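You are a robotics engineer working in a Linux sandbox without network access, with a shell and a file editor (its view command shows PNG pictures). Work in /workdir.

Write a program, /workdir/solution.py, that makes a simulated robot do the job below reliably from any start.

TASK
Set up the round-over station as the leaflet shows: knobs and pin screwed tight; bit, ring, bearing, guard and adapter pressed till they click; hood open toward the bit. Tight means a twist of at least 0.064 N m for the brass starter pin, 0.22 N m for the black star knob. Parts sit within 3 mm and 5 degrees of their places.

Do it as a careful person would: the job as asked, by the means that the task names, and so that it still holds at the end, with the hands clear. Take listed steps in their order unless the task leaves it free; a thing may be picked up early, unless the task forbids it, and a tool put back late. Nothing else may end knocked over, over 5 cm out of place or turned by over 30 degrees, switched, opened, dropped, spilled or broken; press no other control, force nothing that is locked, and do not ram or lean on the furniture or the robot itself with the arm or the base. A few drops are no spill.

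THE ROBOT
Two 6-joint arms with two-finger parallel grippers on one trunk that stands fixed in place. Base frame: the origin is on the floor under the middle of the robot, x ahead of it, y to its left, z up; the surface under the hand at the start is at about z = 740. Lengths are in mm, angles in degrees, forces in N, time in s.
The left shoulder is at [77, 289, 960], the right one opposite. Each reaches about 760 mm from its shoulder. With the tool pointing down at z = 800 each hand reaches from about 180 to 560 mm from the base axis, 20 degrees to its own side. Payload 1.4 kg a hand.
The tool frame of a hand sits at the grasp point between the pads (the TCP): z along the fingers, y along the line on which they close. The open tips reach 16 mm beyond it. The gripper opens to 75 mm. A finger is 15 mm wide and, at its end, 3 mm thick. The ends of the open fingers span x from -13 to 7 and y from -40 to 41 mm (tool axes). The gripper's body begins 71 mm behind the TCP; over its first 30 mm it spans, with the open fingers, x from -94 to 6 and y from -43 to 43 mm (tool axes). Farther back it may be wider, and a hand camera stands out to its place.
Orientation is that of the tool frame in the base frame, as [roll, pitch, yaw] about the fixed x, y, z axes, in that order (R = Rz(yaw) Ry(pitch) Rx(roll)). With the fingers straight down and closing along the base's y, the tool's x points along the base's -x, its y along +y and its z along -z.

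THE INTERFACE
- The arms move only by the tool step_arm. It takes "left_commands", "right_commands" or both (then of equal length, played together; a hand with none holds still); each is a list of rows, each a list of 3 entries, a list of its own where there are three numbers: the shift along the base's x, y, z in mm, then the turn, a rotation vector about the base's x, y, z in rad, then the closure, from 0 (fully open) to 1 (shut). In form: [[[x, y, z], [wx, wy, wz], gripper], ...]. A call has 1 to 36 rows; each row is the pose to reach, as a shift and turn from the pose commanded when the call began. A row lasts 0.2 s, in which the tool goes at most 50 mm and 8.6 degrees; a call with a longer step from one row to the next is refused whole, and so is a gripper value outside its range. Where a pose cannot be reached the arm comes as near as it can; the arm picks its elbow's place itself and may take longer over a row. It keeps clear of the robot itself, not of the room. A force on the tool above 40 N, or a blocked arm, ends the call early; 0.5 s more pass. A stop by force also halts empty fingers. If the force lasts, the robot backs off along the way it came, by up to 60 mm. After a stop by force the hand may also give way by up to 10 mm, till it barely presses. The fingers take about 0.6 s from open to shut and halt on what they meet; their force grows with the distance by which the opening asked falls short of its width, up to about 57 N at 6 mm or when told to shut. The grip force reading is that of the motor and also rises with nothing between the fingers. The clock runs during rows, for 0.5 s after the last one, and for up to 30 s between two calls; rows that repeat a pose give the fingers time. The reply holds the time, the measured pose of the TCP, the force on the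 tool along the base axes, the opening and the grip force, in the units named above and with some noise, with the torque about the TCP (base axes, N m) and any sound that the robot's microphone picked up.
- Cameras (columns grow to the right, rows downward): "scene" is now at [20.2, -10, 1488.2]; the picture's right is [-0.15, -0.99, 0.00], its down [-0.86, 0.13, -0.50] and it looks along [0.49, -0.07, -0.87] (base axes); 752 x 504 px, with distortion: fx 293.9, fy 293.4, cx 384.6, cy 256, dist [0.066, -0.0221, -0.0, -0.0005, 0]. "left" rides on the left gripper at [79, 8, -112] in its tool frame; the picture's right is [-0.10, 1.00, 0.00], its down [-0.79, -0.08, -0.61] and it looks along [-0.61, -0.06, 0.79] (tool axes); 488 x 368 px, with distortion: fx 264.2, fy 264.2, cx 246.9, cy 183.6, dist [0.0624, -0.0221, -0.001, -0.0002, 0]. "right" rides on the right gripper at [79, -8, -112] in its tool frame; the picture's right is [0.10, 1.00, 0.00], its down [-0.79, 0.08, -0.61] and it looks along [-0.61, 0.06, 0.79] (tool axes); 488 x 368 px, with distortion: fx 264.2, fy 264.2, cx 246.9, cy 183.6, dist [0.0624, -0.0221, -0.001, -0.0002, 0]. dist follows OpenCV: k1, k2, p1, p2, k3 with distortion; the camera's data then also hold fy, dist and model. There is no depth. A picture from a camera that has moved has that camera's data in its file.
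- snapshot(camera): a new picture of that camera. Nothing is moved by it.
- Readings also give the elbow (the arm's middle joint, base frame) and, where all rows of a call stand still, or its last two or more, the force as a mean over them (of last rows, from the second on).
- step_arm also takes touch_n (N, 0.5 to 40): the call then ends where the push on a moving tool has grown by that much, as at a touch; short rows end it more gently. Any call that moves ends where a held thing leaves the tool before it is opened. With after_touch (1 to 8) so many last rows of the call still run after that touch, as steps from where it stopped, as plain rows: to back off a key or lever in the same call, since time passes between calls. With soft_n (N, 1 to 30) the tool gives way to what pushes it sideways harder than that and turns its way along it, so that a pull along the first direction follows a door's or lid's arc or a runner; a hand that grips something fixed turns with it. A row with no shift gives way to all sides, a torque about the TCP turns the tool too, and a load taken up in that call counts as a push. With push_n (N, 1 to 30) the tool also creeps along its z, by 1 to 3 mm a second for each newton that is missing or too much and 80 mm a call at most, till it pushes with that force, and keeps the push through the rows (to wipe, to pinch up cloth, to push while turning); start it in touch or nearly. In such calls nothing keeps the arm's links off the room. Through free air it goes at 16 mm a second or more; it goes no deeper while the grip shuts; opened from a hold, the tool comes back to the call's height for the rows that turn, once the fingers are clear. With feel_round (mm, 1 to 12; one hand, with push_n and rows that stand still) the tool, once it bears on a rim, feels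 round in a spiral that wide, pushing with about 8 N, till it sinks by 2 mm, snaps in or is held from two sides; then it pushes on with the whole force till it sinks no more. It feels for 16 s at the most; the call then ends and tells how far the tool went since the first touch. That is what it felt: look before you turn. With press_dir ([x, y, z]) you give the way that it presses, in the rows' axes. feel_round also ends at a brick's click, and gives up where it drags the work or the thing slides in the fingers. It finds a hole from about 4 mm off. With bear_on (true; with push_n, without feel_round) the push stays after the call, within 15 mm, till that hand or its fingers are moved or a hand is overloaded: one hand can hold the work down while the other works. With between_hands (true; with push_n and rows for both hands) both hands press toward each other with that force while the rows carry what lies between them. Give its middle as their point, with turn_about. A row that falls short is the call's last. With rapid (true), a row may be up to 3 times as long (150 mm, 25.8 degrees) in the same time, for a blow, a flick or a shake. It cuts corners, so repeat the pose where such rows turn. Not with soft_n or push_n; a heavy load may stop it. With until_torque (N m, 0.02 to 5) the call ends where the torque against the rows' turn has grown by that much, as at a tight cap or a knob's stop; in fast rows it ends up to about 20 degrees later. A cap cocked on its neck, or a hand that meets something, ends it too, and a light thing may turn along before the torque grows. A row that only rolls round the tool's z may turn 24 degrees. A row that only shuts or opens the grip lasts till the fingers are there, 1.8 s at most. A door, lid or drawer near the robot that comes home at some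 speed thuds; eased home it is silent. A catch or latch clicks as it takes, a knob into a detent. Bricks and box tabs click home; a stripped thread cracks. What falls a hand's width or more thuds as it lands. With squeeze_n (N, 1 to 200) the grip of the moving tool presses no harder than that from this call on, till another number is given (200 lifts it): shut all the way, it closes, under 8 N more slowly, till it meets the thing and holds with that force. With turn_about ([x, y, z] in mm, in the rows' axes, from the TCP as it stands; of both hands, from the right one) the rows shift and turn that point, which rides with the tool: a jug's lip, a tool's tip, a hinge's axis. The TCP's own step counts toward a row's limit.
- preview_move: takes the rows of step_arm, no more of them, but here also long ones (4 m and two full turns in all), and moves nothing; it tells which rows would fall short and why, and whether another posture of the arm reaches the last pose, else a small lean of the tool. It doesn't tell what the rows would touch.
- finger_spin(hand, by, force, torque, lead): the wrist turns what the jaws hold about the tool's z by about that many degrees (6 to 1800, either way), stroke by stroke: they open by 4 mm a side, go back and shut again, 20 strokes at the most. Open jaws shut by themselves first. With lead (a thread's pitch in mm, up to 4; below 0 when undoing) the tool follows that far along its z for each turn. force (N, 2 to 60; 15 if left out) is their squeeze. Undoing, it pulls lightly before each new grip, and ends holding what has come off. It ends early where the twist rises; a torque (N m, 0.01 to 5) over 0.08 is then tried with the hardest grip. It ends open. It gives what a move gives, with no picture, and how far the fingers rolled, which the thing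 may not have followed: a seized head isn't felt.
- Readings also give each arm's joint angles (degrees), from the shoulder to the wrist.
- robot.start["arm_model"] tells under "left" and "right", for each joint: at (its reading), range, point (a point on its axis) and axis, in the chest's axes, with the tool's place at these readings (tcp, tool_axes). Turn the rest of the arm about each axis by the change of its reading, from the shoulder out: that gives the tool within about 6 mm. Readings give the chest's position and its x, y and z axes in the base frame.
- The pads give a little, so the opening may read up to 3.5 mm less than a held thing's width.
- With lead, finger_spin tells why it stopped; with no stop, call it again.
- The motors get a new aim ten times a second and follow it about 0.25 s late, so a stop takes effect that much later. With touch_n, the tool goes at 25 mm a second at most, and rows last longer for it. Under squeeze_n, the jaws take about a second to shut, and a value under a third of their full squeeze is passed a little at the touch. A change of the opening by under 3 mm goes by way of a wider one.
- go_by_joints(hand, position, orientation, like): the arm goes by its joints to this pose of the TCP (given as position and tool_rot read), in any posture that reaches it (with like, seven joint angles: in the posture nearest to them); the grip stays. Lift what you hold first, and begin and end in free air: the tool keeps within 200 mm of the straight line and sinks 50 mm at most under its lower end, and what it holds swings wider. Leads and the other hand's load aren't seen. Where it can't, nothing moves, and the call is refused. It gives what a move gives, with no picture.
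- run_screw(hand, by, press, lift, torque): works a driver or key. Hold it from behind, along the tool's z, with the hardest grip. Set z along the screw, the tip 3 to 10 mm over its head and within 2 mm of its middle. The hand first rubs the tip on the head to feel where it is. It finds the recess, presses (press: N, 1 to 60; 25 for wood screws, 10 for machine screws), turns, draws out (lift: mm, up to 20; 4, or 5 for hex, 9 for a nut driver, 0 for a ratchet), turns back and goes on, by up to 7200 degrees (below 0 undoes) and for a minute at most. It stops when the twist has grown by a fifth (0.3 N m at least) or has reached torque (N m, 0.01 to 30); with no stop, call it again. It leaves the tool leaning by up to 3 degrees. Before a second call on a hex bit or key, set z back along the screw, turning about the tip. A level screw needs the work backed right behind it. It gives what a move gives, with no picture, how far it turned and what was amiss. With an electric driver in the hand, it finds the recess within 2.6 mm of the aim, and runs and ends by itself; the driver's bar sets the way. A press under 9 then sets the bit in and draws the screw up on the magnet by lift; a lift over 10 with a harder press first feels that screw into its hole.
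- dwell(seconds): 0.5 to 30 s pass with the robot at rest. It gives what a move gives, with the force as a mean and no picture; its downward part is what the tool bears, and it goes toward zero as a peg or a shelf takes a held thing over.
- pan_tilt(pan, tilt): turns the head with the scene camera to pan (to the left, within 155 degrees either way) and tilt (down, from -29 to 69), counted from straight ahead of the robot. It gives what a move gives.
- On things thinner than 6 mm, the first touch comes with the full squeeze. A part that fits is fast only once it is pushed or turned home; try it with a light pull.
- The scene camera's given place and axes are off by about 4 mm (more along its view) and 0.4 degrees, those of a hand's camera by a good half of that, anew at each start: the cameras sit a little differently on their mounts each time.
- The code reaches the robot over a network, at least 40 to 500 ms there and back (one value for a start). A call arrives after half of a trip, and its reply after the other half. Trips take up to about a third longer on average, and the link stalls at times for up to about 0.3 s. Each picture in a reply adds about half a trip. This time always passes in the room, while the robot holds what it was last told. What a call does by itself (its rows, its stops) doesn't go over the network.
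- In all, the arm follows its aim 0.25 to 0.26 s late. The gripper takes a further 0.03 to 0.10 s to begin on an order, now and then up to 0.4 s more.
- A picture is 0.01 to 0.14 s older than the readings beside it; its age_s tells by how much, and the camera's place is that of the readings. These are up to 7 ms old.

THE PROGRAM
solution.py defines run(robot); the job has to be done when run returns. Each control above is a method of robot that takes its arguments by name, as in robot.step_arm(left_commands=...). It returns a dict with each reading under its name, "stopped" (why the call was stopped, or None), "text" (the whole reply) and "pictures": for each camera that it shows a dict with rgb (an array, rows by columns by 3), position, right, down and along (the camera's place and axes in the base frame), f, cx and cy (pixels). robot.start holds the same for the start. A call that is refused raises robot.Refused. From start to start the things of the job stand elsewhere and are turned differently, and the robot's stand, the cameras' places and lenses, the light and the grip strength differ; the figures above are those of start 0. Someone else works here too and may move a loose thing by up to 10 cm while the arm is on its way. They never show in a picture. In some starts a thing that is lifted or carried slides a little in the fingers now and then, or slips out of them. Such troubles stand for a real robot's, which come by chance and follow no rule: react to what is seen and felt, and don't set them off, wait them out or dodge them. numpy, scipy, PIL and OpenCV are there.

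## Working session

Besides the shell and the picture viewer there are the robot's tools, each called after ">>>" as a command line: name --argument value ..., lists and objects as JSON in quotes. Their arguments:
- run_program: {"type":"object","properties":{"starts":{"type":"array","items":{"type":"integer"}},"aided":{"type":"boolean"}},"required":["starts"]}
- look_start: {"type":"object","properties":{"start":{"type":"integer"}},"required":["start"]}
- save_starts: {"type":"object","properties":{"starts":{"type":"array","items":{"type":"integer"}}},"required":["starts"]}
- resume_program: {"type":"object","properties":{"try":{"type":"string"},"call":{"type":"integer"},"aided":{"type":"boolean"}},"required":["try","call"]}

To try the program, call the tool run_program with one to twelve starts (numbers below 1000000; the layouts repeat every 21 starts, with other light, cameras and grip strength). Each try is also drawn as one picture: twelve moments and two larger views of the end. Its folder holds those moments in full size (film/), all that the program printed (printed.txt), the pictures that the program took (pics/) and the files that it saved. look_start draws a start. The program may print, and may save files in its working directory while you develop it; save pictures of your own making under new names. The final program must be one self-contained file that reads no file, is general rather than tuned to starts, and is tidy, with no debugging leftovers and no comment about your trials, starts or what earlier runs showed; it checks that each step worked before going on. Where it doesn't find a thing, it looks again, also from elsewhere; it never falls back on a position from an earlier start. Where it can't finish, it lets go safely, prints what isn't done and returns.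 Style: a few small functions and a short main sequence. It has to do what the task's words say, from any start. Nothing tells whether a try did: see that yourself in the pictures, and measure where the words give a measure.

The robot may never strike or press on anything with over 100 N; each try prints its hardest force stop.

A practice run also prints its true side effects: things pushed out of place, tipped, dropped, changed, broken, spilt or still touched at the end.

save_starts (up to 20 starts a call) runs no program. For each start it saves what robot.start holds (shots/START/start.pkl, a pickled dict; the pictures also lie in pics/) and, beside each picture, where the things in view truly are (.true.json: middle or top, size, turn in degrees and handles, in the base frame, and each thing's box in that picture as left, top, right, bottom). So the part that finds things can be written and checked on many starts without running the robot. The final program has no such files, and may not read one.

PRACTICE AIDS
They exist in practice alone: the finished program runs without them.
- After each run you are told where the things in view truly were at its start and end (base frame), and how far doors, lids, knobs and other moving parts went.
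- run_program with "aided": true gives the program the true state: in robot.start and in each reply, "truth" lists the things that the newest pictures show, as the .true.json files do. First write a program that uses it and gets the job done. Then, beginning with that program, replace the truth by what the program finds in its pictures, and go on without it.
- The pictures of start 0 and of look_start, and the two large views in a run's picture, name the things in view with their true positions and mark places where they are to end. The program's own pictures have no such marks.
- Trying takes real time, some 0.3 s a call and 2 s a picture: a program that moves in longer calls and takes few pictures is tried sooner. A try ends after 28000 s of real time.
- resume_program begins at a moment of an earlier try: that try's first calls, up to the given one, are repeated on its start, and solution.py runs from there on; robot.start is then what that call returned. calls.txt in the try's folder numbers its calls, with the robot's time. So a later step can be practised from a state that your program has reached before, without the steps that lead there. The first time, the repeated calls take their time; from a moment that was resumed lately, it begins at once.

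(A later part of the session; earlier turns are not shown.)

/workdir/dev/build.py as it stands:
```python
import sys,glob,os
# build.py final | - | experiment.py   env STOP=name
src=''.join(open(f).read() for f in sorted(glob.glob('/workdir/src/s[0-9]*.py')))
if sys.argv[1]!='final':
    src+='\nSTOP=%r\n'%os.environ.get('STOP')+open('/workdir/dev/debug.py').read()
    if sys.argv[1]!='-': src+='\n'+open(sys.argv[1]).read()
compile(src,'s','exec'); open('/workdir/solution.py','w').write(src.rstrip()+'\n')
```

```bash
cd /workdir; cat src/s5_plan.py; cat dev/debug.py; cat dev/ed.py
```

```text
# ---------------------------------------------------------------- the leaflet's steps, and how to grip for them

# A part rests on a base. It meets its guide `entry` higher, coming from `aside` along x with a `lean` about y,
# and ends `short` of its rest until it is screwed or pressed home.
Place = namedtuple("Place", "base rest entry aside lean short", defaults=(0, 0, 0, 0))
SEATS = {
    "bit": Place("plate", at(0, 0, -33.8), 22.4, short=3),
    "ring": Place("plate", at(0, 0, -6.4), 6.4, short=4),
    "bearing": Place("bit", at(0, 0, 40.3), 9.1, short=3),
    "pin": Place("plate", at(-50, -65), 9, short=6),
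    "fence": Place("plate", at(68), 15.5),
    "left knob": Place("plate", at(68, 100, 5.7), 9.8, short=6),
    "right knob": Place("plate", at(68, -100, 5.7), 9.8, short=6),
    "hood": Place("fence", at(-11.9), 5.7, aside=14, lean=2.3 * DEG),
    "adapter": Place("hood", at(0, 0, 35), 19, short=3),
    "right featherboard": Place("fence", at(-49.4, -92, 49.9), 9, aside=-4, lean=.8 * DEG),
    "left featherboard": Place("fence", at(-49.4, 92, 49.9), 9, aside=-4, lean=.8 * DEG),
    "guard": Place("fence", at(-49.4, 0, 49.9), 9, short=3),
}
PRESSED = ("bit", "bearing", "adapter", "guard")  # in the grip; the ring is pressed with the fingertips
THREADS = {"pin": (.16, 1.0), "knob": (.4, 1.5)}  # the twist to reach (N m), and degrees a row for the last stroke


class Grip:
    """Where the fingers take a part, in its frame: their width, how low their tips go, how far they overlap it.

    A spare grip only serves to bring a fallen part into a better pose.
    """

    def __init__(self, width, low, pad, yaws=(0,), x=0, ys=(0,), spare=False):
        self.width, self.low, self.pad, self.yaws, self.x, self.ys, self.spare = width, low, pad, yaws, x, ys, spare
        self.wide, self.loose = round(min(75, width + 16)), round(width + 8)

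    def tool_on_part(self, yaw, pitch, y, pad):
        T = tool(self.x, y, self.low, yaw, pitch) @ at(-.5 + .36 * pad, 0, -16 + .93 * pad)
        lowest = carry(T, np.array([(6.5, 0, 16), (-5, 0, 16), (-13, 0, 8)]))[:, 2].min()
        return raised(T, max(self.low - lowest, .9 * pad))


ALL_ROUND, ALONG, ACROSS = degrees(-180, 168, 12), degrees(0, 180, 180), degrees(90, 270, 180)
GRIPS = {
    "bit": [Grip(32.4, 27.5, 4), Grip(12.7, 10, 6, spare=True)],
    "ring": [Grip(55.4, 2.5, 2)],
    "bearing": [Grip(19, 1.3, 4)],
    "pin": [Grip(13.6, 13, 8), Grip(13.6, 2, 4, spare=True)],
    "knob": [Grip(34, 39, 9), Grip(17.4, 18, 8, spare=True)],
    "adapter": [Grip(34.4, 28, 9), Grip(39.2, 4, 8, spare=True)],
    "hood": [Grip(31.6, 38, 8, degrees(-180, 165, 15)), Grip(58.8, 16, 8, ALONG, spare=True),
             Grip(56, 27, 7, ACROSS, spare=True)],
    "fence": [Grip(18, 29, 11, ACROSS, -49.4, (0, -15, 15, -30, 30))],
    "featherboard": [Grip(22.2, 13, 8, ALONG), Grip(16.2, 13, 8, ACROSS)],
    "guard": [Grip(50, 4, 7, ALONG), Grip(17.1, 6, 6, ACROSS), Grip(50, 1, 6, ALONG, spare=True)],
}
Move = namedtuple("Move", "name hand grip hold opening start place end final", defaults=(None, None, False))


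@lru_cache
def holds_of(kind, grip):
    """The tool poses on a part in which the hand keeps off the rest of it, and how insecure each is."""
    pitches = degrees(-180, 170, 10) if grip.spare else degrees(-130, 130, 5)
    options = list(product(grip.yaws, pitches, grip.ys, {grip.pad, min(grip.pad, 4)}))
    holds = np.array([grip.tool_on_part(*option) for option in options])
    costs = np.array([abs(y) / 30 + (grip.pad - pad) + 8 * grip.spare for _, _, y, pad in options])
    free = gaps_at([(at(), SHAPES[kind])], holds, hand_points(grip.loose)) > 0
    return holds[free], costs[free]


def spins_of(kind, T, tight):
    """The turns about its own axis that are worth trying for a part at a pose."""
    if kind not in ROUND:
        return np.zeros(1)
    if abs(T[2, 2]) > .85:
        return ALL_ROUND
    return np.arctan2(T[2, 1], T[2, 0]) + np.add.outer(ALONG, degrees(-24 * tight, 24 * tight, 12)).ravel()


def rate(world, name, T, shunned, seat=False, tight=False):
    """For each hand, grip and hold: the cost of having the part at a pose, and the best turn for it there.

    In a tight spot the hand does without its margins, and the fingers open less.
    """
    kind, obstacles, costs = kind_of(name), world.scene([*world.family(name), *HANDS]), []
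    spins = spins_of(kind, T, tight)
    for hand, grip in product(HANDS, GRIPS[kind]):
        holds, insecure = holds_of(kind, grip)
        tools = np.array([T @ at(yaw=spin) for spin in spins]) @ holds[:, None]
        pitch, roll = np.arcsin(np.clip(-tools[..., 2, 0], -1, 1)) / DEG, abs(tools[..., 2, 1])
        cost = insecure[:, None] / 2 + abs(pitch - 8) / 24 + np.maximum(abs(pitch) - 35, 0) / 5 + 4 * roll + 14 * tight
        cost += sum(4 * (norm((tools - other) * (1, 1, 1, .004), axis=(-2, -1)) < .35) for other in shunned)
        fine = (tools[..., 2, 2] < -.45) & (roll < .45 + .2 * tight) & ~(seat & (grip.spare | (pitch < -43)))
        if tilt_of(T) > 80 * DEG:
            fine[fine] = gaps_at([(T, SHAPES[kind])], raised(tools[fine], 20), hand_points(grip.loose)) > 0
        cost[~fine] = np.inf
        if fine.any():
            opening = grip.loose if seat or tight else grip.wide
            cost[fine] += strain(hand, tools[fine], obstacles, opening, margin=0 if tight else 14)
        costs.append(cost)
    costs = np.vstack(costs)
    short_strokes = 25 / np.maximum(np.isfinite(costs).sum(1) - 3, .1) * (seat and kind in THREADS)
    return costs.min(1) + short_strokes, spins[costs.argmin(1)]


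def has_room(world, name, place, margin):
    points = carry(world.pose(place.base) @ place.rest, thing_points(name))
    return clearance(world.scene(["table", *world.family(name), *HANDS]), points).min() > margin


def homes(world, name):
    """The free places on the holder and the station that are made for such a part."""
    places = [Place("holder", rest, 14) for other, rest in ON_HOLDER.items() if kind_of(other) == kind_of(name)]
    places += [seat for other, seat in SEATS.items() if kind_of(other) == kind_of(name)]
    twins = [other for other in SEATS if other != name and kind_of(other) == kind_of(name)]
    gap = lambda place, twin: norm(world.pose(twin)[:2, 3] - (world.pose(place.base) @ place.rest)[:2, 3])
    return [place for place in places if all(gap(place, twin) > 30 for twin in twins)]


def table_spots(world, name):
    """Free spots on the table in front of the robot, the nearest to its middle first."""
    spots = sorted(product((270, 310), range(-300, 301, 25)), key=lambda spot: abs(spot[1]))
    others = world.scene(["table", *world.family(name), *HANDS])
    return [spot for spot in spots if clearance(others, carry(at(*spot, TABLE + 15), circle(0, 0, 30, 0)[:, :3])).min() > 20]


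def stopovers(world, name):
    """Places where a part can be set down to be gripped anew."""
    kind, T = kind_of(name), world.pose(name)
    if name == "fence":
        x, y = T[:2, 3]
        places = [Place("table", at(a, b, 0, yaw_of(T) - turn))
                  for a, b, turn in product(np.arange(370, x + 40, 30), (y + 10, y + 40, y + 70), degrees(0, 30, 15))]
        return [place for place in places if has_room(world, name, place, 12)]
    places = [place for place in homes(world, name) if place is not SEATS[name] or kind in THREADS]
    spots = table_spots(world, name)
    for spot, stance in product(spots[:1] + sorted(spots, key=lambda spot: norm(spot - T[:2, 3]))[:1], stances(kind)):
        yaws = degrees(0, 0 if kind in ROUND and abs(stance[2, 2]) > .99 else 330, 30)
        places += [Place("table", at(*spot, 0, yaw) @ stance) for yaw in yaws]
    return places


def righted(world, move, spot):
    """The cost of setting a part down as upright as the move's hold allows, and that move. The part will tip over."""
    name, table = move.name, world.pose("table")
    ends = [tool(0, 0, 0, *pair) for pair in product(degrees(-90, 90, 30), degrees(-60, 60, 12))] @ inv(move.hold)
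    ends[:, :3, 3] = (*spot, 0) - ends[:, :3, :3] @ centre_of(name)
    ends[:, 2, 3] = -(corners_of(name) @ ends[:, 2, :3].T).min(0)
    costs = strain(move.hand, table @ ends @ move.hold, world.scene([name, *HANDS]), move.grip.wide)
    costs += np.arccos(np.clip(ends[:, 2, 2], -1, 1)) / (3 * DEG)
    place = Place("table", ends[costs.argmin()])
    return costs.min() if has_room(world, name, place, 10) else np.inf, move._replace(place=place, end=place.rest)


def next_move(world, name, shunned):
    """The move into the part's seat or, if no grip serves for that, to the best stopover on the way.

    It keeps away from the shunned tool poses if it can.
    """
    kind, parent, places = kind_of(name), world.parent[name] or "table", [SEATS[name]]
    rated = lambda place, *how: rate(world, name, raised(world.pose(place.base) @ place.rest, place.short), shunned, *how)
    start = Place(parent, inv(world.pose(parent)) @ world.pose(name), 14)
    takes, take_spins = map(np.array, zip(rated(start), rated(start, False, True)))
    holds = [(hand, grip, T) for hand, grip in product(HANDS, GRIPS[kind]) for T in holds_of(kind, grip)[0]]
    moves = [Move(name, hand, grip, at(yaw=take_spins[tight, h]) @ T, grip.loose if tight else grip.wide, start)
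             for h, ((hand, grip, T), tight) in enumerate(zip(holds, takes.argmin(0)))]
    takes, take_spins = takes.min(0), np.choose(takes.argmin(0), take_spins)
    ratings = [rated(places[0], True)]
    if (takes + ratings[0][0]).min() > 15:
        places += stopovers(world, name)
        ratings += [rated(place) for place in places[1:]]
    sets, set_spins = map(np.array, zip(*ratings))
    onward = np.r_[0, np.full(len(places) - 1, np.inf)]
    risks = [8 + place.entry / 4 + 10 * (tilt_of(place.rest) > DEG) for place in places[1:]]
    for _ in range(3):
        onward[1:] = (sets[1:] + (sets + onward[:, None]).min(0)).min(1) + risks
    total = takes + sets + onward[:, None]
    p, h = np.unravel_index(total.argmin(), total.shape)
    if np.isfinite(total[p, h]):
        return moves[h]._replace(place=places[p], end=places[p].rest @ at(yaw=set_spins[p, h] - take_spins[h]), final=p == 0)
    last_resorts = [(takes[h], *righted(world, moves[h], spot))
                    for spot in table_spots(world, name)[:1] for h in np.flatnonzero(np.isfinite(takes))]
    take, cost, move = min(last_resorts, key=lambda resort: resort[0] + resort[1], default=(0, np.inf, None))
    if np.isinf(cost):
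        raise Trouble(f"no grip brings the {name} to its place")
    return move


# ======== development harness
import pickle, time, zlib, base64, traceback, sys
np.set_printoptions(precision=1, suppress=True, linewidth=200)
LOG = []; NCALL = [0]; OUT = open('trace.txt', 'w'); TRIALS = []
def ps(T): return '(%.1f %.1f %.1f y%.1f t%.1f)' % (*T[:3, 3], yaw_of(T) / DEG, tilt_of(T) / DEG)
def ms(m): return '[%.1f %.1f %.1f|%.1f %.1f %.1f]' % (*m[:3], *m[3:] / DEG)
def fs(f): return '[%.0f %.0f %.0f]' % tuple(f)
def say(*a): _print('#%d' % NCALL[0], *a, file=OUT, flush=True)
_print = print
def print(*a, **k): _print(*a, **k); say('PRINT', *a)
class Recorder:
    def __init__(s, robot): s.robot = robot; s.start = robot.start; s.Refused = robot.Refused
    def __getattr__(s, name):
        def call(**kw):
            r = getattr(s.robot, name)(**kw); NCALL[0] += 1
            keep = dict(r); keep['pictures'] = {c: dict(p, rgb=cv2.imencode('.jpg', p['rgb'], [1, 97, cv2.IMWRITE_JPEG_SAMPLING_FACTOR, 0x111111])[1]) for c, p in (r.get('pictures') or {}).items()}
            LOG.append(dict(n=NCALL[0], call=name, kw=kw, reply=keep))
            odd = [l for l in r['text'].split('\n') if l.split(':')[0] not in r and 'joints allow' not in l] if name != 'snapshot' else []
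            odd += [k[:12] + ' ' + str(r[k])[-100 if 'reach' in k else 0:][:100 if 'reach' in k else 70] for k in r if (k in ('heard', 'stopped') or 'out of reach' in k) and r[k]]
            if odd: say('    !', ' / '.join(odd)[:260])
            return r
        return call
def truth_of(word):
    return ' '.join('<%d %d %d y%d t%d>' % (*t['centre'], (t['yaw'] + 270) % 360 - 180, t['tilt']) for t in (LOG[-1]['reply'].get('truth') or []) if word in t['name'].split()[-1])
def world_now(w):
    s = w.saved(); s['P'] = s['P'].astype(np.float32); return s
def _after(owner, name, then, first=None):
    f = getattr(owner, name) if owner else globals()[name]
    def g(*a, **k):
        if first: first(*a, **k)
        r = f(*a, **k); then(r, *a, **k); return r
    setattr(owner, name, g) if owner else globals().__setitem__(name, g)
def _looked(shares, cell, hand, name=None, base=None):
    wanted = [name] if name else []
    w = cell.world; LOG[-1].update(world=world_now(w), shares=shares)
    say('  look', 'plate %.2f' % shares.get('plate', np.nan) + (' holder %.2f' % shares['holder'] if 'holder' in shares else ''), *['%s %.2f %s %s' % (n, shares.get(n, np.nan), ps(w.pose(n)), truth_of(kind_of(n))) for n in wanted])
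_after(Cell, 'look', _looked)
def _snapped(pic, cell, camera): LOG[-1].update(before=world_now(cell.world)); LOG[-1]['world'] = LOG[-1]['before']
_after(Cell, 'snapshot', _snapped)
def _nudged(r, cell, hand, name, *a, **k):
    goal = sys._getframe(2).f_locals.get('goal'); say('    v', ms(-cell.miss(name, goal())) if goal else '', fs(cell.force(hand)))
_after(Cell, 'nudge', _nudged)
def _jaws(r, cell, hand, opening, *a):
    if sys._getframe(2).f_code.co_name != 'screw' or opening == 0: say('  jaws', '%.1f' % cell.world.opening[hand], fs(cell.force(hand)))
_after(Cell, 'jaws', _jaws)
def _sent(r, cell, hand, *a, **k):
    if 'until_torque' in k or 'push_n' in k: say('    swing' if 'until_torque' in k else '  push', k.get('until_torque') or k.get('push_n'), ps(cell.world.pose(hand) @ DOWN), fs(cell.force(hand)), '<%.2f %.2f %.2f>' % tuple(cell.reply[hand + '_wrist_torque']))
_after(Cell, 'send', _sent)
_after(None, 'evidence', lambda r, world, picture, name: TRIALS.append((r[0] * (2 - 1 / (r[1] + .001)) * r[2], r[1], r[2], world.pose(name))))
def _searched(r, world, picture, name, *a, **k):
    LOG[-1].update(world=world_now(world)); best = []
    for t in sorted(TRIALS, key=lambda t: -t[0]):
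        if all(norm(step_between(t[3], b[3]) * [1, 1, 1, 20, 20, 20]) > 10 for b in best): best.append(t)
    TRIALS.clear(); say('search', name, r, ps(world.pose(name)), truth_of(kind_of(name)), ' '.join('%d/%.2f/%.2f/%d,%d,y%d,t%d' % (a, s, l, *T[:2, 3], yaw_of(T) / DEG, tilt_of(T) / DEG) for a, s, l, T in best[:3]))
_after(None, 'search', _searched)
def _moving(cell, m):
    w = cell.world; say('MOVE', m.name, m.hand, ps(w.pose(m.name) @ m.hold @ DOWN), '>', m.place.base, m.final, ps(end_of(w, m) @ m.hold @ DOWN))
_after(None, 'carry_out', lambda *a: 0, _moving)
_after(None, 'takes_thread', lambda r, cell, move: say('  thread', r, fs(cell.force(move.hand)), '%.1f' % cell.world.pose(move.hand)[2, 3]))
_after(None, 'wall_shading', lambda r, w, p, T: r and say('  wall', ps(T), '%.2f' % r))
for _n in ('insert', 'press', 'screw', 'let_go', 'leave', 'locate', 'withdraw', 'put_down'):
    _after(None, _n, lambda *a, **k: 0, lambda *a, _n=_n, **k: say(' ', _n))
_mount = mount
def mount(cell, name):
    if STOP == name: raise SystemError('stop')
    say('== checkpoint', name); return _mount(cell, name)
_run = run
def run(robot):
    t = time.process_time()
    try: _run(Recorder(robot)); say('END cpu %.0f' % (time.process_time() - t))
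    except Exception: e = traceback.format_exc(); say('FAILED', e.strip().split('\n')[-1] if 'Trouble' in e[-150:] else e[-1200:]); _print(e[-100:])
    finally: pickle.dump(LOG, open('log.pkl', 'wb'))
def sub(path, old, new):
    path='/workdir/src/'+path if not path.startswith('/') else path
    s=open(path).read(); assert s.count(old)==1,(path,old[:70],s.count(old)); open(path,'w').write(s.replace(old,new))
def cut(path, first, last, new):
    """replace from the start of `first` up to (not including) `last` (None: end)"""
    path='/workdir/src/'+path if not path.startswith('/') else path
    s=open(path).read(); assert s.count(first)==1,(path,first[:70],s.count(first)); a=s.index(first); b=len(s) if last is None else s.index(last,a+1)
    open(path,'w').write(s[:a]+new+s[b:])
```

```bash
cd /workdir; cat src/s3_world.py
```

```text
# ---------------------------------------------------------------- what is known of the room

def doubt(across, up, tilt, yaw):
    """Standard deviations of a pose, from mm and degrees."""
    return np.array([across, across, up, tilt * DEG, tilt * DEG, yaw * DEG])


SLACK = doubt(.6, .6, .15, .15)
STANDING, LYING, SEATED = doubt(10, .3, .1, 7), doubt(8, 1, 4, 8), doubt(.25, .25, .3, .6)
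NUDGED, SLID, LEANING = doubt(4, 1, 1, 4), doubt(1.2, 3.5, 4, 3), doubt(4, 3, 12, 8)
SEEN = .45


class World:
    """Kalman filter. A frame rests on its parent: the base (None), a thing or a hand."""

    def __init__(self):
        self.x, self.P = np.zeros(0), np.zeros((0, 0))
        self.slots, self.rest, self.parent, self.spin = {}, {}, {}, {}
        self.read, self.basis, self.opening = {}, {}, {}
        self.things = []
        for hand in HANDS:
            self.forget(hand + " arm", ARM_DOUBT)
            self.forget(hand + " slack", SLACK)
        self.put("table", None, at(z=TABLE), np.zeros(6))
        self.put("stand", None, at(), np.zeros(6))

    def saved(self):
        return {key: value.copy() for key, value in vars(self).items()}

    def restore(self, state):
        self.__dict__ = {key: value.copy() for key, value in state.items()}

    def forget(self, key, sigma):
        if key not in self.slots:
            self.slots[key] = len(self.x) + np.arange(len(sigma))
            self.x, self.P = np.pad(self.x, (0, len(sigma))), np.pad(self.P, (0, len(sigma)))
        i = self.slots[key]
        self.x[i] = self.P[i] = self.P[:, i] = 0
        self.loosen(key, sigma)

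    def loosen(self, key, sigma):
        """Add doubt; that about a thing counts along the base axes."""
        i = self.slots[key]
        axes = np.kron(np.eye(2), self.pose(key)[:3, :3]) if key in self.things else np.eye(len(i))
        self.P[np.ix_(i, i)] += axes.T * np.square(sigma) @ axes

    def put(self, name, parent, rest, sigma):
        self.parent[name], self.rest[name] = parent, rest
        if kind_of(name) in SHAPES and name not in self.things:
            self.things.append(name)
        self.forget(name, sigma)

    def attach(self, name, parent, sigma):
        """Leave a thing where it is, and let it follow another frame from now on."""
        self.put(name, parent, inv(self.pose(parent)) @ self.pose(name), sigma)

    def unsettle(self, name, shift, spin=0):
        """Take it that a thing has made about this shift in the room; a round part's model may spin within its frame."""
        base, held = self.pose(self.parent[name]), self.parent[name] in HANDS
        self.rest[name], self.spin[name] = inv(base) @ shift @ base @ self.rest[name], self.spin.get(name, 0) + spin
        self.loosen(name, SLID if held else NUDGED)
        if held:
            self.may_tip(name, 6 * DEG)

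    def may_tip(self, name, sigma):
        """Add the doubt that a held part has turned between the pads."""
        i, pads = self.slots[name], self.pose(self.parent[name]) @ at(z=9)
        twist = adjoint(inv(self.pose(name)) @ pads)[:, 4] * sigma
        self.P[np.ix_(i, i)] += np.outer(twist, twist)

    def note_arm(self, hand, read, q):
        if hand in self.read:
            kept = np.exp(-distance(self.read[hand], read, 200) / 150)
            i = self.slots[hand + " slack"]
            self.x[i] *= kept
            self.P[i] *= kept
            self.P[:, i] *= kept
            self.loosen(hand + " slack", SLACK * np.sqrt(1 - kept ** 2))
        self.read[hand], self.basis[hand] = read, error_basis(hand, q)

    def arm_error(self, hand, basis):
        return basis @ self.x[self.slots[hand + " arm"]] + self.x[self.slots[hand + " slack"]]

    def pose(self, name):
        if name is None:
            return np.eye(4)
        if name in HANDS:
            return moved(self.read[name], self.arm_error(name, self.basis[name]))
        return self.pose(self.parent[name]) @ self.rest[name] @ pose(*np.split(self.x[self.slots[name]], 2))

    def jacobian(self, name):
        """The twist of a frame about the base's origin for each entry of the state."""
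        if name is None:
            return np.zeros((6, len(self.x)))
        if name in HANDS:
            J, about = self.jacobian(None), adjoint(at(*self.pose(name)[:3, 3]))
            J[:, self.slots[name + " arm"]], J[:, self.slots[name + " slack"]] = about @ self.basis[name], about
            return J
        J = self.jacobian(self.parent[name])
        J[:, self.slots[name]] = adjoint(self.pose(name))
        return J

    def family(self, name):
        """A thing and all that rests on it."""
        return [name] + [n for child in self.things if self.parent[child] == name for n in self.family(child)]

    def root(self, name):
        return self.root(self.parent[name]) if self.parent[name] in self.things else name

    def pieces(self, name):
        """The solids of a thing or of a hand's fingers, with their poses."""
        T = self.pose(name)
        if name in HANDS:
            return [(T @ at(y=side * self.opening[name] / 2), FINGERS[side]) for side in (-1, 1)]
        return [(T @ at(yaw=self.spin.get(name, 0)), SHAPES[kind_of(name)])]

    def scene(self, without=()):
        palms = [(self.pose(hand), SHAPES["palm"]) for hand in HANDS if hand not in without]
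        return palms + [p for name in (*self.things, *HANDS) if name not in without for p in self.pieces(name)]


def cast(pieces, eye, rays):
    """Distance, colour and upward part of the normal where each ray first meets a solid."""
    depth, colour, up = np.full(len(rays), np.inf), np.full((len(rays), 3), np.nan), np.zeros(len(rays))
    for T, solids in pieces:
        start, ways = carry(inv(T), eye), rays @ T[:3, :3]
        for solid in solids:
            centre = solid.middle - start
            k = np.flatnonzero(centre @ centre - (ways @ centre) ** 2 < solid.radius ** 2)
            if not len(k):
                continue
            normals = solid.planes[:, :3]
            closing = ways[k] @ normals.T + 1e-9
            reach = -(normals @ start + solid.planes[:, 3]) / closing
            entries = np.where(closing < 0, reach, -np.inf)
            enter, leave = entries.max(1), np.where(closing > 0, reach, np.inf).min(1)
            rising = (normals @ T[2, :3])[entries.argmax(1)]
            for x, y, r in solid.bores:
                flat = ways[k, :2]
                off = start[:2] + flat * enter[:, None] - (x, y)
                a, b, c = (flat * flat).sum(1) + 1e-12, (off * flat).sum(1), (off * off).sum(1) - r * r
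                enter = np.where(c < 0, enter + (np.sqrt(np.maximum(b * b - a * c, 0)) - b) / a, enter)
                rising = np.where(c < 0, 0, rising)
            hit = (0 < enter) & (enter < np.minimum(leave, depth[k]))
            depth[k[hit]], colour[k[hit]], up[k[hit]] = enter[hit], solid.colour, rising[hit]
    return depth, colour, up


def clearance(pieces, points):
    """How far each point stays from the solids at least, up to 40 mm."""
    gaps = np.full(len(points), 40.0)
    for T, solids in pieces:
        corners, local = np.vstack([solid.corners for solid in solids]), carry(inv(T), points)
        near = np.flatnonzero(((local > corners.min(0) - 40) & (local < corners.max(0) + 40)).all(1))
        for solid in solids if len(near) else ():
            k = near[((local[near] - solid.middle) ** 2).sum(1) < (solid.radius + 40) ** 2]
            outside = (local[k] @ solid.planes[:, :3].T + solid.planes[:, 3]).max(1)
            for x, y, r in solid.bores:
                outside = np.maximum(outside, r - norm(local[k, :2] - (x, y), axis=1))
            gaps[k] = np.minimum(gaps[k], outside)
    return gaps


def gaps_at(pieces, poses, points, margins=0):
    """The clearance of a body with these points, at each of some poses."""
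    placed = points @ poses[:, :3, :3].transpose(0, 2, 1) + poses[:, None, :3, 3]
    return (clearance(pieces, placed.reshape(-1, 3)).reshape(len(poses), len(points)) - margins).min(1)


# ---------------------------------------------------------------- pictures

def camera_pose(picture):
    axes = np.array([picture["right"], picture["down"], picture["along"]]).T
    return pose(picture["position"], Rotation.from_matrix(axes).as_rotvec())


class Picture:
    def __init__(self, data, camera):
        self.frame, self.rgb, self.fields = camera + " camera", data["rgb"].astype(np.float32), {}
        self.size = np.array(self.rgb.shape[1::-1])
        self.f, self.c = np.array([data["f"], data["fy"]]), np.array([data["cx"], data["cy"]])
        self.dist = np.array(data["dist"], float)
        smooth = cv2.GaussianBlur(self.rgb, (0, 0), .7)
        gx, gy = cv2.Sobel(smooth, -1, 1, 0, scale=.25), cv2.Sobel(smooth, -1, 0, 1, scale=.25)
        scale = 1 / (np.sqrt((gx * gx + gy * gy).sum(2, keepdims=True)) + 20)
        gx, gy = gx * scale, gy * scale
        self.gradients = np.dstack([gx, gy, (gx * gx - gy * gy).sum(2), 2 * (gx * gy).sum(2)])

    def pixels(self, points):
        """Where points in the camera's frame show."""
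        z = np.maximum(points[..., 2], 1e-3)
        x, y = np.clip(points[..., 0] / z, -1.7, 1.7), np.clip(points[..., 1] / z, -1.2, 1.2)
        k1, k2, p1, p2, k3 = self.dist
        r = x * x + y * y
        gain = 1 + r * (k1 + r * (k2 + r * k3)) + 2 * (p1 * y + p2 * x)
        return np.stack([x * gain + p2 * r, y * gain + p1 * r], -1) * self.f + self.c

    def rays(self, pixels):
        K = np.array([[self.f[0], 0, self.c[0]], [0, self.f[1], self.c[1]], [0, 0, 1]])
        flat = cv2.undistortPoints(pixels.reshape(-1, 1, 2), K, self.dist).reshape(-1, 2)
        return unit(np.c_[flat, np.ones(len(flat))])

    def inside(self, pixels):
        return ((pixels > 3) & (pixels < self.size - 4)).all(-1)

    def response(self, pixels, edges, blur):
        """How well the picture's gradients suit the edges, for each set of pixel places."""
        if blur not in self.fields:
            field = cv2.GaussianBlur(self.gradients, (0, 0), blur) * np.sqrt(1 + blur ** 2 / 2, dtype=np.float32)
            field[[0, -1]] = field[:, [0, -1]] = 0
            self.fields[blur] = field.reshape(-1, 8)
        u, v = np.clip(pixels + .5, 0, self.size - 1).astype(np.int32).T
        n, step = edges.normals, edges.steps
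        plain = np.where(step.any(1), .3, 1)
        wanted = np.c_[step * n[:, :1], step * n[:, 1:], plain * (n[:, 0] ** 2 - n[:, 1] ** 2), plain * 2 * n.prod(1)]
        found = self.fields[blur].take((v * self.size[0] + u).T, axis=0)
        return found.reshape(len(found), -1) @ wanted.astype(np.float32).ravel()

    def profiles(self, edges, reach):
        """The contrast across each edge, in steps of half a pixel."""
        offsets = np.arange(-reach - 1, reach + 1.1, .5)
        along = edges.normals[:, ::-1] * (1, -1)
        across = edges.pixels[:, None] + offsets[:, None] * edges.normals[:, None]
        rgb = sum(cv2.remap(self.rgb, (across + k * along[:, None]).astype(np.float32), None, cv2.INTER_CUBIC,
                            borderMode=cv2.BORDER_REPLICATE) for k in (-.8, 0, .8)) / 3
        change = (rgb[:, 4:] + rgb[:, 3:-1] - rgb[:, :-4] - rgb[:, 1:-3]) / 3
        size, agreed = norm(change, axis=2), np.einsum("nsc,nc->ns", change, edges.steps)
        agreed = np.maximum(agreed, 0) * np.clip(1.4 * agreed / (size + 1e-6), 0, 1)
        return np.where(edges.steps.any(1)[:, None], agreed, size), offsets[2:-2]


def nearest_peaks(profiles, offsets, expected, width):
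    """For each edge, the offset and weight of the clearest contrast near the expected offset."""
    middle = profiles[:, 1:-1]
    peak = (middle >= profiles[:, :-2]) & (middle > profiles[:, 2:]) & (middle > 4)
    worth = peak * middle / (middle + 15) * np.exp(-.5 * ((offsets[1:-1] - expected[:, None]) / width) ** 2)
    i, j = np.arange(len(worth)), worth.argmax(1)
    a, b, c = profiles[i, j], profiles[i, j + 1], profiles[i, j + 2]
    found = worth[i, j] > 0
    return found * (offsets[j + 1] + .25 * (a - c) / np.minimum(a - 2 * b + c, -1e-6)), found * b / (b + 15)


class Edges:
    """The edge samples of some things that a picture should show."""

    def __init__(self, world, picture, names, blockers, most=2000):
        camera = world.pose(picture.frame)
        eye, into = camera[:3, 3], inv(camera)
        parts = [(i, into @ T, solid.edges_from(carry(inv(T), eye)))
                 for i, name in enumerate(names) for T, solids in world.pieces(name) for solid in solids]
        self.owners = np.concatenate([np.full(len(e), i) for i, _, e in parts])
        self.points = np.vstack([carry(T, e[:, :3]) for _, T, e in parts])
        ways = np.vstack([e[:, 3:] @ T[:3, :3].T for _, T, e in parts])
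        self.pixels = picture.pixels(self.points)
        along = picture.pixels(self.points + .5 * ways) - self.pixels
        self.normals, self.steps = unit(along)[:, ::-1] * (1, -1), np.zeros_like(ways)
        depth = self.points[:, 2]
        self.keep((depth > 30) & picture.inside(self.pixels) & (norm(along, axis=1) * depth > .1 * picture.f[0]))
        self.thin(3 * most)
        if len(self.points):
            self.drop_hidden(picture, camera, blockers)
        self.thin(most)

    def keep(self, which):
        self.__dict__ = {key: value[which] for key, value in vars(self).items()}

    def thin(self, most):
        self.keep(np.random.default_rng(0).permutation(len(self.points))[:most])

    def drop_hidden(self, picture, camera, blockers):
        """Also notes the change of colour across an edge, where the model can tell it."""
        beside = [picture.rays(self.pixels + k * self.normals) for k in (1.3, -1.3)]
        rays = np.vstack([unit(self.points), *beside]) @ camera[:3, :3].T
        depth, colour, up = (a.reshape(3, len(self.points), -1) for a in cast(blockers, camera[:3, 3], rays))
        lit = colour * (.8 + .2 * up)
        step = np.nan_to_num(lit[1] - lit[2]) * (colour[1] != colour[2]).any(1, keepdims=True)
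        self.steps = unit(step) * (norm(step, axis=1, keepdims=True) > 35)
        self.keep((depth[..., 0] + [[1], [12], [12]] > norm(self.points, axis=1)).all(0))

    def flow(self, picture):
        """Pixel motion for a twist of the samples in the camera's frame."""
        x, y, z = self.points.T
        shift = np.moveaxis(np.array([[z, 0 * z, -x], [0 * z, z, -y]]) / z ** 2, 2, 0) * picture.f[:, None]
        return np.concatenate([shift, np.cross(self.points[:, None], shift)], axis=2)


# ---------------------------------------------------------------- fitting the models

def relative(world, picture, names):
    """The twists of things in the camera's frame for each entry of the state."""
    into, own = adjoint(inv(world.pose(picture.frame))), world.jacobian(picture.frame)
    return np.vstack([into @ (world.jacobian(name) - own) for name in names])


def align(picture, edges, spread):
    """Random search for the twist, within its covariance, that lays the edges on the picture."""
    rng, flow = np.random.default_rng(0), edges.flow(picture)
    metric, firmness = np.einsum("nij,nik->jk", flow, flow) / len(flow), inv(spread)
    width = np.sqrt(np.trace(metric @ spread))
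    if width < 1.2:
        return np.zeros(6)

    def draw(covariance, n):
        return rng.normal(size=(n, 6)) @ np.linalg.cholesky((covariance + covariance.T) / 2).T

    twists = draw(2 * spread, int(np.clip(300 * width, 800, 4000)))
    for blur in [b for b in (6, 4, 3, 2, 1.5) if b < width / 2] + [1.5, 1, 1]:
        places = edges.pixels + (twists @ flow.reshape(-1, 6).T).reshape(len(twists), -1, 2)
        worth = picture.response(places, edges, blur) - .3 * ((twists @ firmness) * twists).sum(1)
        best = twists[np.argsort(-worth)[:24]]
        steps = draw(inv(firmness + metric / blur ** 2), 600) * rng.uniform(.1, 1, (600, 1))
        twists = np.vstack([best, np.tile(best, (25, 1)) + steps])
    return best[0]


def fit(world, picture, names, least=SEEN):
    """Fit things that move as one. Returns the share of their edges that show as the model says (nan: out of view).

    The filter takes the result in only if the share is at least `least`; else it is 0.
    """
    start = world.x.copy()
    edges = Edges(world, picture, names, world.scene(), 300)
    if len(edges.points) < 12:
        return np.nan
    G = relative(world, picture, names[:1])
    far = max(1, norm(edges.points.mean(0)) / 180)
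    scatter = adjoint(at(*edges.points.mean(0))) * doubt(.06, .12 * far, .06, .06) * far ** 1.5
    spread = G @ world.P @ G.T + scatter @ scatter.T
    world.x += world.P @ G.T @ np.linalg.solve(spread, align(picture, edges, spread))
    for widths in ((2.5, 2, 1.5, 1), (1, .8, .7)):
        edges, G = Edges(world, picture, names, world.scene()), relative(world, picture, names)
        if len(edges.points) < 12:
            world.x = start
            return np.nan
        n = len(edges.points)
        A = np.zeros((n, len(names), 6))
        A[np.arange(n), edges.owners] = np.einsum("ni,nij->nj", edges.normals, edges.flow(picture))
        A = A.reshape(n, -1)
        spread = G @ world.P @ G.T + np.kron(np.eye(len(names)), scatter @ scatter.T)
        profiles, offsets = picture.profiles(edges, 2 + int(2 * widths[0]))
        behind, twist = G @ (start - world.x), np.zeros(len(G))
        for width in widths:
            found, weight = nearest_peaks(profiles, offsets, A @ twist, width)
            weight *= np.where(edges.steps.any(1), 1, .6) / (1 + ((found - A @ twist) / (.7 * width)) ** 2) ** 2
            information = A.T @ (A * weight[:, None])
            gain = inv(np.eye(len(G)) + information @ spread)
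            pull = gain @ A.T @ (weight * (found - A @ behind))
            twist = behind + spread @ pull
        world.x = start + world.P @ G.T @ pull
    met = (weight > 0) & (abs(found - A @ twist) < 1)
    if met.mean() < least:
        world.x = start
        return 0.0
    world.P -= world.P @ G.T @ gain @ information @ G @ world.P
    world.P = (world.P + world.P.T) / 2
    return met.mean()


def slips_past(world, name):
    """Whether a part that is held would lie beyond the pads."""
    hand = world.parent[name]
    if hand not in HANDS:
        return False
    jaws = np.array(list(product(range(-8, 6, 2), np.linspace(-.45, .45, 5) * world.opening[hand], range(0, 16, 2))))
    return clearance(world.pieces(name), carry(world.pose(hand), jaws)).min() > 1


def outline(world, picture, name):
    return picture.pixels(carry(inv(world.pose(picture.frame)) @ world.pieces(name)[0][0], corners_of(name)))


def best_fit(world, picture, names, enough, changes):
    """Fit; where the match is weak, try again after each of some changes to the world, and keep the best.

    A change has to show in the picture, which tells little about a thing's distance.
    """
    before, share = world.saved(), fit(world, picture, names)
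    to_beat, after, first = share + .1, world.saved(), outline(world, picture, names[0]) if share else np.inf
    for change in changes if share < enough else ():
        world.restore(before)
        change()
        other = fit(world, picture, names)
        shows = norm(outline(world, picture, names[0]) - first, axis=1).mean() > 1.5
        if other > to_beat and shows and not slips_past(world, names[0]):
            share, to_beat, after = other, other, world.saved()
    world.restore(after)
    return share


def second_thoughts(world, name):
    """Ways in which a thing may have moved: nudged, spun, pushed along, or slid and tipped in the fingers."""
    hand, spins = world.parent[name], degrees(0, {"bit": 160, "knob": 60}.get(kind_of(name), 0), 18)
    shifts = [at(*world.pose(name)[:3, 1] * step) for step in range(-105, 106, 15) if name == "fence"]
    if hand in HANDS:
        pads = world.pose(hand) @ at(z=8)
        shifts = [at(z=-slide) for slide in (7, 14, 21)]
        shifts += [pads @ pose(turn=(0, tip, 0)) @ inv(pads) for tip in degrees(-36, 36, 18) if tip]
    changes = [partial(world.unsettle, name, at(), spin) for spin in spins]
    changes += [partial(world.unsettle, name, shift) for shift in shifts]
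    return changes + [partial(world.loosen, name, LEANING)] * (hand not in HANDS)


# ---------------------------------------------------------------- searching a picture

def shade(rgb):
    """Hue and brightness, in units of their usual spread."""
    total = rgb.sum(-1, keepdims=True) + 30
    return np.concatenate([(rgb + 10) / total / .045, np.log(total) / .3], -1).astype(np.float32)


def alike(shades, colours):
    """The stronger a colour, the less its brightness counts."""
    off = shades - shade(colours)
    off[..., 3] /= np.maximum(1, 3.1 - 3 * colours.min(-1) / colours.max(-1))
    return (1 + np.square(off).sum(-1) / 6) ** -3


def rendered(world, picture, pieces, pixels):
    """The points, in the camera's frame, and the colours that the model shows at some pixels."""
    camera, rays = world.pose(picture.frame), picture.rays(pixels)
    depth, colour, _ = cast(pieces, camera[:3, 3], rays @ camera[:3, :3].T)
    return rays * depth[:, None], colour


def compare(world, picture):
    """Note the picture's shades without its colour cast, and how far the known things on the table account for each."""
    u, v = np.meshgrid(*[np.arange(.5, size, 2) for size in picture.size])
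    colours = rendered(world, picture, world.scene(), np.c_[u.ravel(), v.ravel()])[1].reshape(*u.shape, 3)
    colours, rgb = colours.repeat(2, 0).repeat(2, 1), cv2.blur(picture.rgb, (2, 2))
    picture.shades = shade(rgb / np.nanmedian((rgb / colours).reshape(-1, 3), axis=0))
    nearby = [np.roll(colours, shift, (0, 1)) for shift in ((0, 0), (-4, 0), (4, 0), (0, -4), (0, 4))]
    picture.known = np.max([np.nan_to_num(alike(picture.shades, near)) * (near != SLATE).any(2) for near in nearby], 0)


def likeness(picture, points, colours):
    """How much better these colours suit each set of points than those of the known things do; metal may have any."""
    u, v = np.moveaxis(np.clip(picture.pixels(points) + .5, 0, picture.size - 1).astype(np.int32), -1, 0)
    gain = np.nan_to_num(alike(picture.shades[v, u], colours), nan=.4) - .8 * picture.known[v, u]
    return np.maximum(gain.mean(-1), 0)


def looks_of(world, picture, name, others, most):
    """A thing's visible edges, and points on its visible faces with their colours."""
    own = [piece for member in world.family(name) for piece in world.pieces(member)]
    edges = Edges(world, picture, world.family(name), own + others, most)
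    if len(edges.points) < 20:
        return edges, [], []
    pixels = np.array(list(product(*np.linspace(edges.pixels.min(0), edges.pixels.max(0), int(most ** .5)).T)))
    (points, colours), behind = (rendered(world, picture, pieces, pixels) for pieces in (own, others))
    shown = points[:, 2] < behind[0][:, 2]
    return edges, points[shown], colours[shown]


def evidence(world, picture, name):
    """How many of a thing's edges show sharply in the picture, their share, and how far its colours match."""
    edges, points, colours = looks_of(world, picture, name, world.scene(world.family(name)), 900)
    if not len(points):
        return 0, 0, 0
    edges.keep(np.unique((edges.pixels / 3).round(), axis=0, return_index=True)[1])
    edges.steps *= 0
    profiles, offsets = picture.profiles(edges, 4)
    sharp = profiles[:, abs(offsets) <= 1].max(1) - np.median(profiles, 1) > 3.5
    return sharp.sum(), sharp.mean(), likeness(picture, points, colours)


def supports(world, name):
    """All that a thing may rest on."""
    return world.scene([*world.family(name), *HANDS, "leaflet", "other leaflet"])


def surface(world, name, places):
    """The points that a thing would land on from above at these places."""
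    sky = np.array([400, 0, 1e6])
    rays = unit(np.c_[places, np.full(len(places), TABLE)] - sky)
    depth = cast(supports(world, name), sky, rays)[0]
    return sky + rays * np.minimum(depth, sky[2] - TABLE + 1)[:, None]


def candidates(world, picture, name, area, poses):
    """The likeliest places of a thing that rests in one of these poses. The area also gives their greatest height."""
    camera, found, kept = world.pose(picture.frame), [], []
    xs, ys = np.arange(*area[:2], 6), np.arange(*area[2:4], 6)
    spots = surface(world, name, list(product(xs, ys)))
    spots[:, 2] = grey_closing(spots[:, 2].reshape(len(xs), -1), 4).ravel()
    spots = spots[picture.inside(picture.pixels(carry(inv(camera), spots))) & (spots[:, 2] < area[4])]
    if not len(spots):
        return []
    middle = spots[norm(spots - spots.mean(0), axis=1).argmin()]
    blur = np.clip(round(6 * picture.f[0] / norm(middle - camera[:3, 3])), 2, 6)
    shifts = ((spots - middle) @ camera[:3, :3])[:, None].astype(np.float32)
    for stance in poses:
        world.put(name, None, at(*middle) @ stance, STANDING)
        edges, points, colours = looks_of(world, picture, name, world.pieces("table"), 90)
        if len(points):
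            worth = np.concatenate([picture.response(picture.pixels(edges.points + part), edges, blur)
                                    * likeness(picture, points + part, colours) ** 2
                                    for part in np.array_split(shifts, 1 + len(shifts) // 500)]) / len(edges.points)
            found += [(worth[i], at(*spots[i]) @ stance) for i in np.argsort(-worth)[:20]]
    for _, T in sorted(found, key=lambda pair: -pair[0]):
        if len(kept) < 10 and all(distance(T, other, 60) > 20 for other in kept):
            kept.append(T)
    return kept


Trial = namedtuple("Trial", "worth share fair pose world")


def try_pose(world, picture, name, T, sigma):
    """Fit a thing from a guess, and weigh what speaks for it there. It has to rest on something."""
    before = world.saved()
    world.put(name, None, T, sigma)
    fit(world, picture, world.family(name), 0)
    count, share, colour = evidence(world, picture, name)
    gap = abs(clearance(supports(world, name), carry(world.pose(name), thing_points(name))).min())
    worth = count * share ** 3 * colour / (1 + (gap / 6) ** 2) * (.85 if sigma is LEANING else 1)
    least = .3 if name == "pin" else .12  # the bit passes for a faint pin
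    trial = Trial(worth, share, share > .68 and colour > least and gap < 6, world.pose(name), world.saved())
    world.restore(before)
    return trial


def tumbled(world, picture, name, T, rng):
    """A part's pose turned at random, and moved along the line of sight until it rests on something."""
    turn, centre = rng.normal(size=3) * (18, 18, 50 if kind_of(name) in ROUND else 18) * DEG, at(*centre_of(name))
    T = T @ centre @ at(yaw=turn[2]) @ pose(turn=(*turn[:2], 0)) @ inv(centre)
    ray = unit((T @ centre)[:3, 3] - world.pose(picture.frame)[:3, 3])
    poses = np.array([at(*ray * depth) @ T for depth in range(-20, 21, 2)])
    return poses[(gaps_at(supports(world, name), poses, thing_points(name)) < .7).argmax()]


def search(world, picture, name, area, poses, guesses=(), tumbles=0):
    """Look for a thing all over an area, and at some guessed poses. Returns whether it was found.

    Unless one fits very well, the best ones are also tried tumbled: a part may lean on another.
    """
    before, rng = world.saved(), np.random.default_rng(0)
    world.put(name, None, at(z=NOWHERE), STANDING)
    world.spin[name] = 0
    compare(world, picture)
    trials = [try_pose(world, picture, name, T, STANDING if tilt_of(T) < DEG else LYING)
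              for T in (*guesses, *candidates(world, picture, name, area, poses))]
    for i in range(tumbles):
        trials.sort(key=lambda trial: -trial.worth)
        if trials[0].share < .95:
            T = tumbled(world, picture, name, trials[i % 3 * (2 * i < tumbles)].pose, rng)
            trials.append(try_pose(world, picture, name, T, LEANING))
    fair = [trial for trial in trials if trial.fair]
    world.restore(max(fair, key=lambda trial: trial.worth).world if fair else before)
    return bool(fair)
```

```bash
cd /workdir; cat solution.py; ls; ls -d */035* 2>/dev/null; ls tries 2>/dev/null | tail -20; cat */035*/printed.txt; cat dev/tr.py; cat dev/mkd.sh
```

```text
def run(robot):
    def go(dz, **k):
        r = robot.step_arm(left_commands=[[[0, 0, dz * min(1, (i + 1) / 2)], [0, 0, 0], 1] for i in range(4)], **k)
        print(dz, r["left_position"][2], r["left_mean force"][2], r["left_opening"], r.get("heard"), [t["centre"] for t in robot.snapshot(camera="left").get("truth", []) if "bearing" in t["name"]])
    go(14)
    for _ in range(8): go(2.5)
    for _ in range(12): go(-2.5)
dev
pics
runs
shots
solution.py
src
start0
runs/035_start444
14 807.3 -1.44 17.4 None [[440.0, -30.0, 791.0]]
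2.5 808.2 -2.21 17.4 None [[440.0, -30.0, 791.0]]
2.5 808.5 -4.95 17.4 None [[440.0, -30.0, 791.0]]
2.5 812.7 -0.69 17.4 pop [[440.0, -30.0, 796.0]]
2.5 816.4 -0.04 17.4 None [[441.0, -31.0, 799.0]]
2.5 818.1 -0.58 17.4 None [[442.0, -32.0, 801.0]]
2.5 819.2 -0.53 17.4 None [[441.0, -31.0, 801.0]]
2.5 822.2 -1.22 17.4 None [[442.0, -32.0, 805.0]]
2.5 824.0 -0.86 17.4 None [[442.0, -32.0, 806.0]]
-2.5 822.6 -0.6 17.4 None [[440.0, -31.0, 805.0]]
-2.5 821.2 -0.52 17.4 None [[440.0, -30.0, 804.0]]
-2.5 820.3 0.07 17.4 None [[440.0, -31.0, 803.0]]
-2.5 817.0 0.62 17.4 None [[439.0, -30.0, 800.0]]
-2.5 815.7 -0.17 17.4 None [[440.0, -30.0, 799.0]]
-2.5 812.8 0.17 17.4 None [[440.0, -30.0, 796.0]]
-2.5 811.3 0.8 17.4 None [[440.0, -30.0, 795.0]]
-2.5 809.2 0.98 17.4 None [[440.0, -30.0, 793.0]]
-2.5 806.9 4.63 17.4 snap [[440.0, -30.0, 791.0]]
-2.5 806.2 7.93 17.4 None [[440.0, -30.0, 791.0]]
-2.5 805.8 7.98 17.4 None [[440.0, -30.0, 791.0]]
-2.5 805.3 14.11 17.4 None [[440.0, -30.0, 791.0]]
# tr.py run [first last] [-v]: compact trace
import sys,glob,re
a=[x for x in sys.argv[1:] if x!='-v']; full='-v' in sys.argv
lines=open(sorted(glob.glob('/workdir/runs/%s*'%a[0]))[0]+'/trace.txt').read().split('\n')
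def num(x):
    if x.isdigit(): return int(x)
    return int([l for l in lines if 'checkpoint '+x in l or 'MOVE '+x in l][0].split()[0][1:])
lo=num(a[1]) if len(a)>1 else 0; hi=num(a[2]) if len(a)>2 else 1e9; n=0; out=[]
for l in lines:
    m=re.match(r'#(\d+)',l); n=int(m.group(1)) if m else n
    if lo<=n<=hi and 'checkpoint' not in l: out.append(re.sub(r' +',' ',l).replace('-0]','0]').replace('-0 ','0 '))
if not full:
    kind=lambda l:(l.split()+['',''])[1]
    o=[]
    for i,l in enumerate(out):
        nxt=kind(out[i+1]) if i+1<len(out) else ''
        if kind(l)=='v' and nxt=='v': continue
        if kind(l) in('swing','jaws','!') and 'heard' not in l and any(kind(x)=='jaws' for x in out[i+1:i+3]) and any(kind(x)=='swing' for x in out[i+1:i+3]): continue
        o.append(l)
    out=o
print('\n'.join(x[:200] for x in out))
# mkd.sh "list or None" count seed
python3 -c "import sys; open('/tmp/d1.py','w').write(open('/workdir/dev/d1.py').read() % (sys.argv[1], int(sys.argv[2]), int(sys.argv[3])))" "$1" $2 $3 && python3 /workdir/dev/build.py /tmp/d1.py
```

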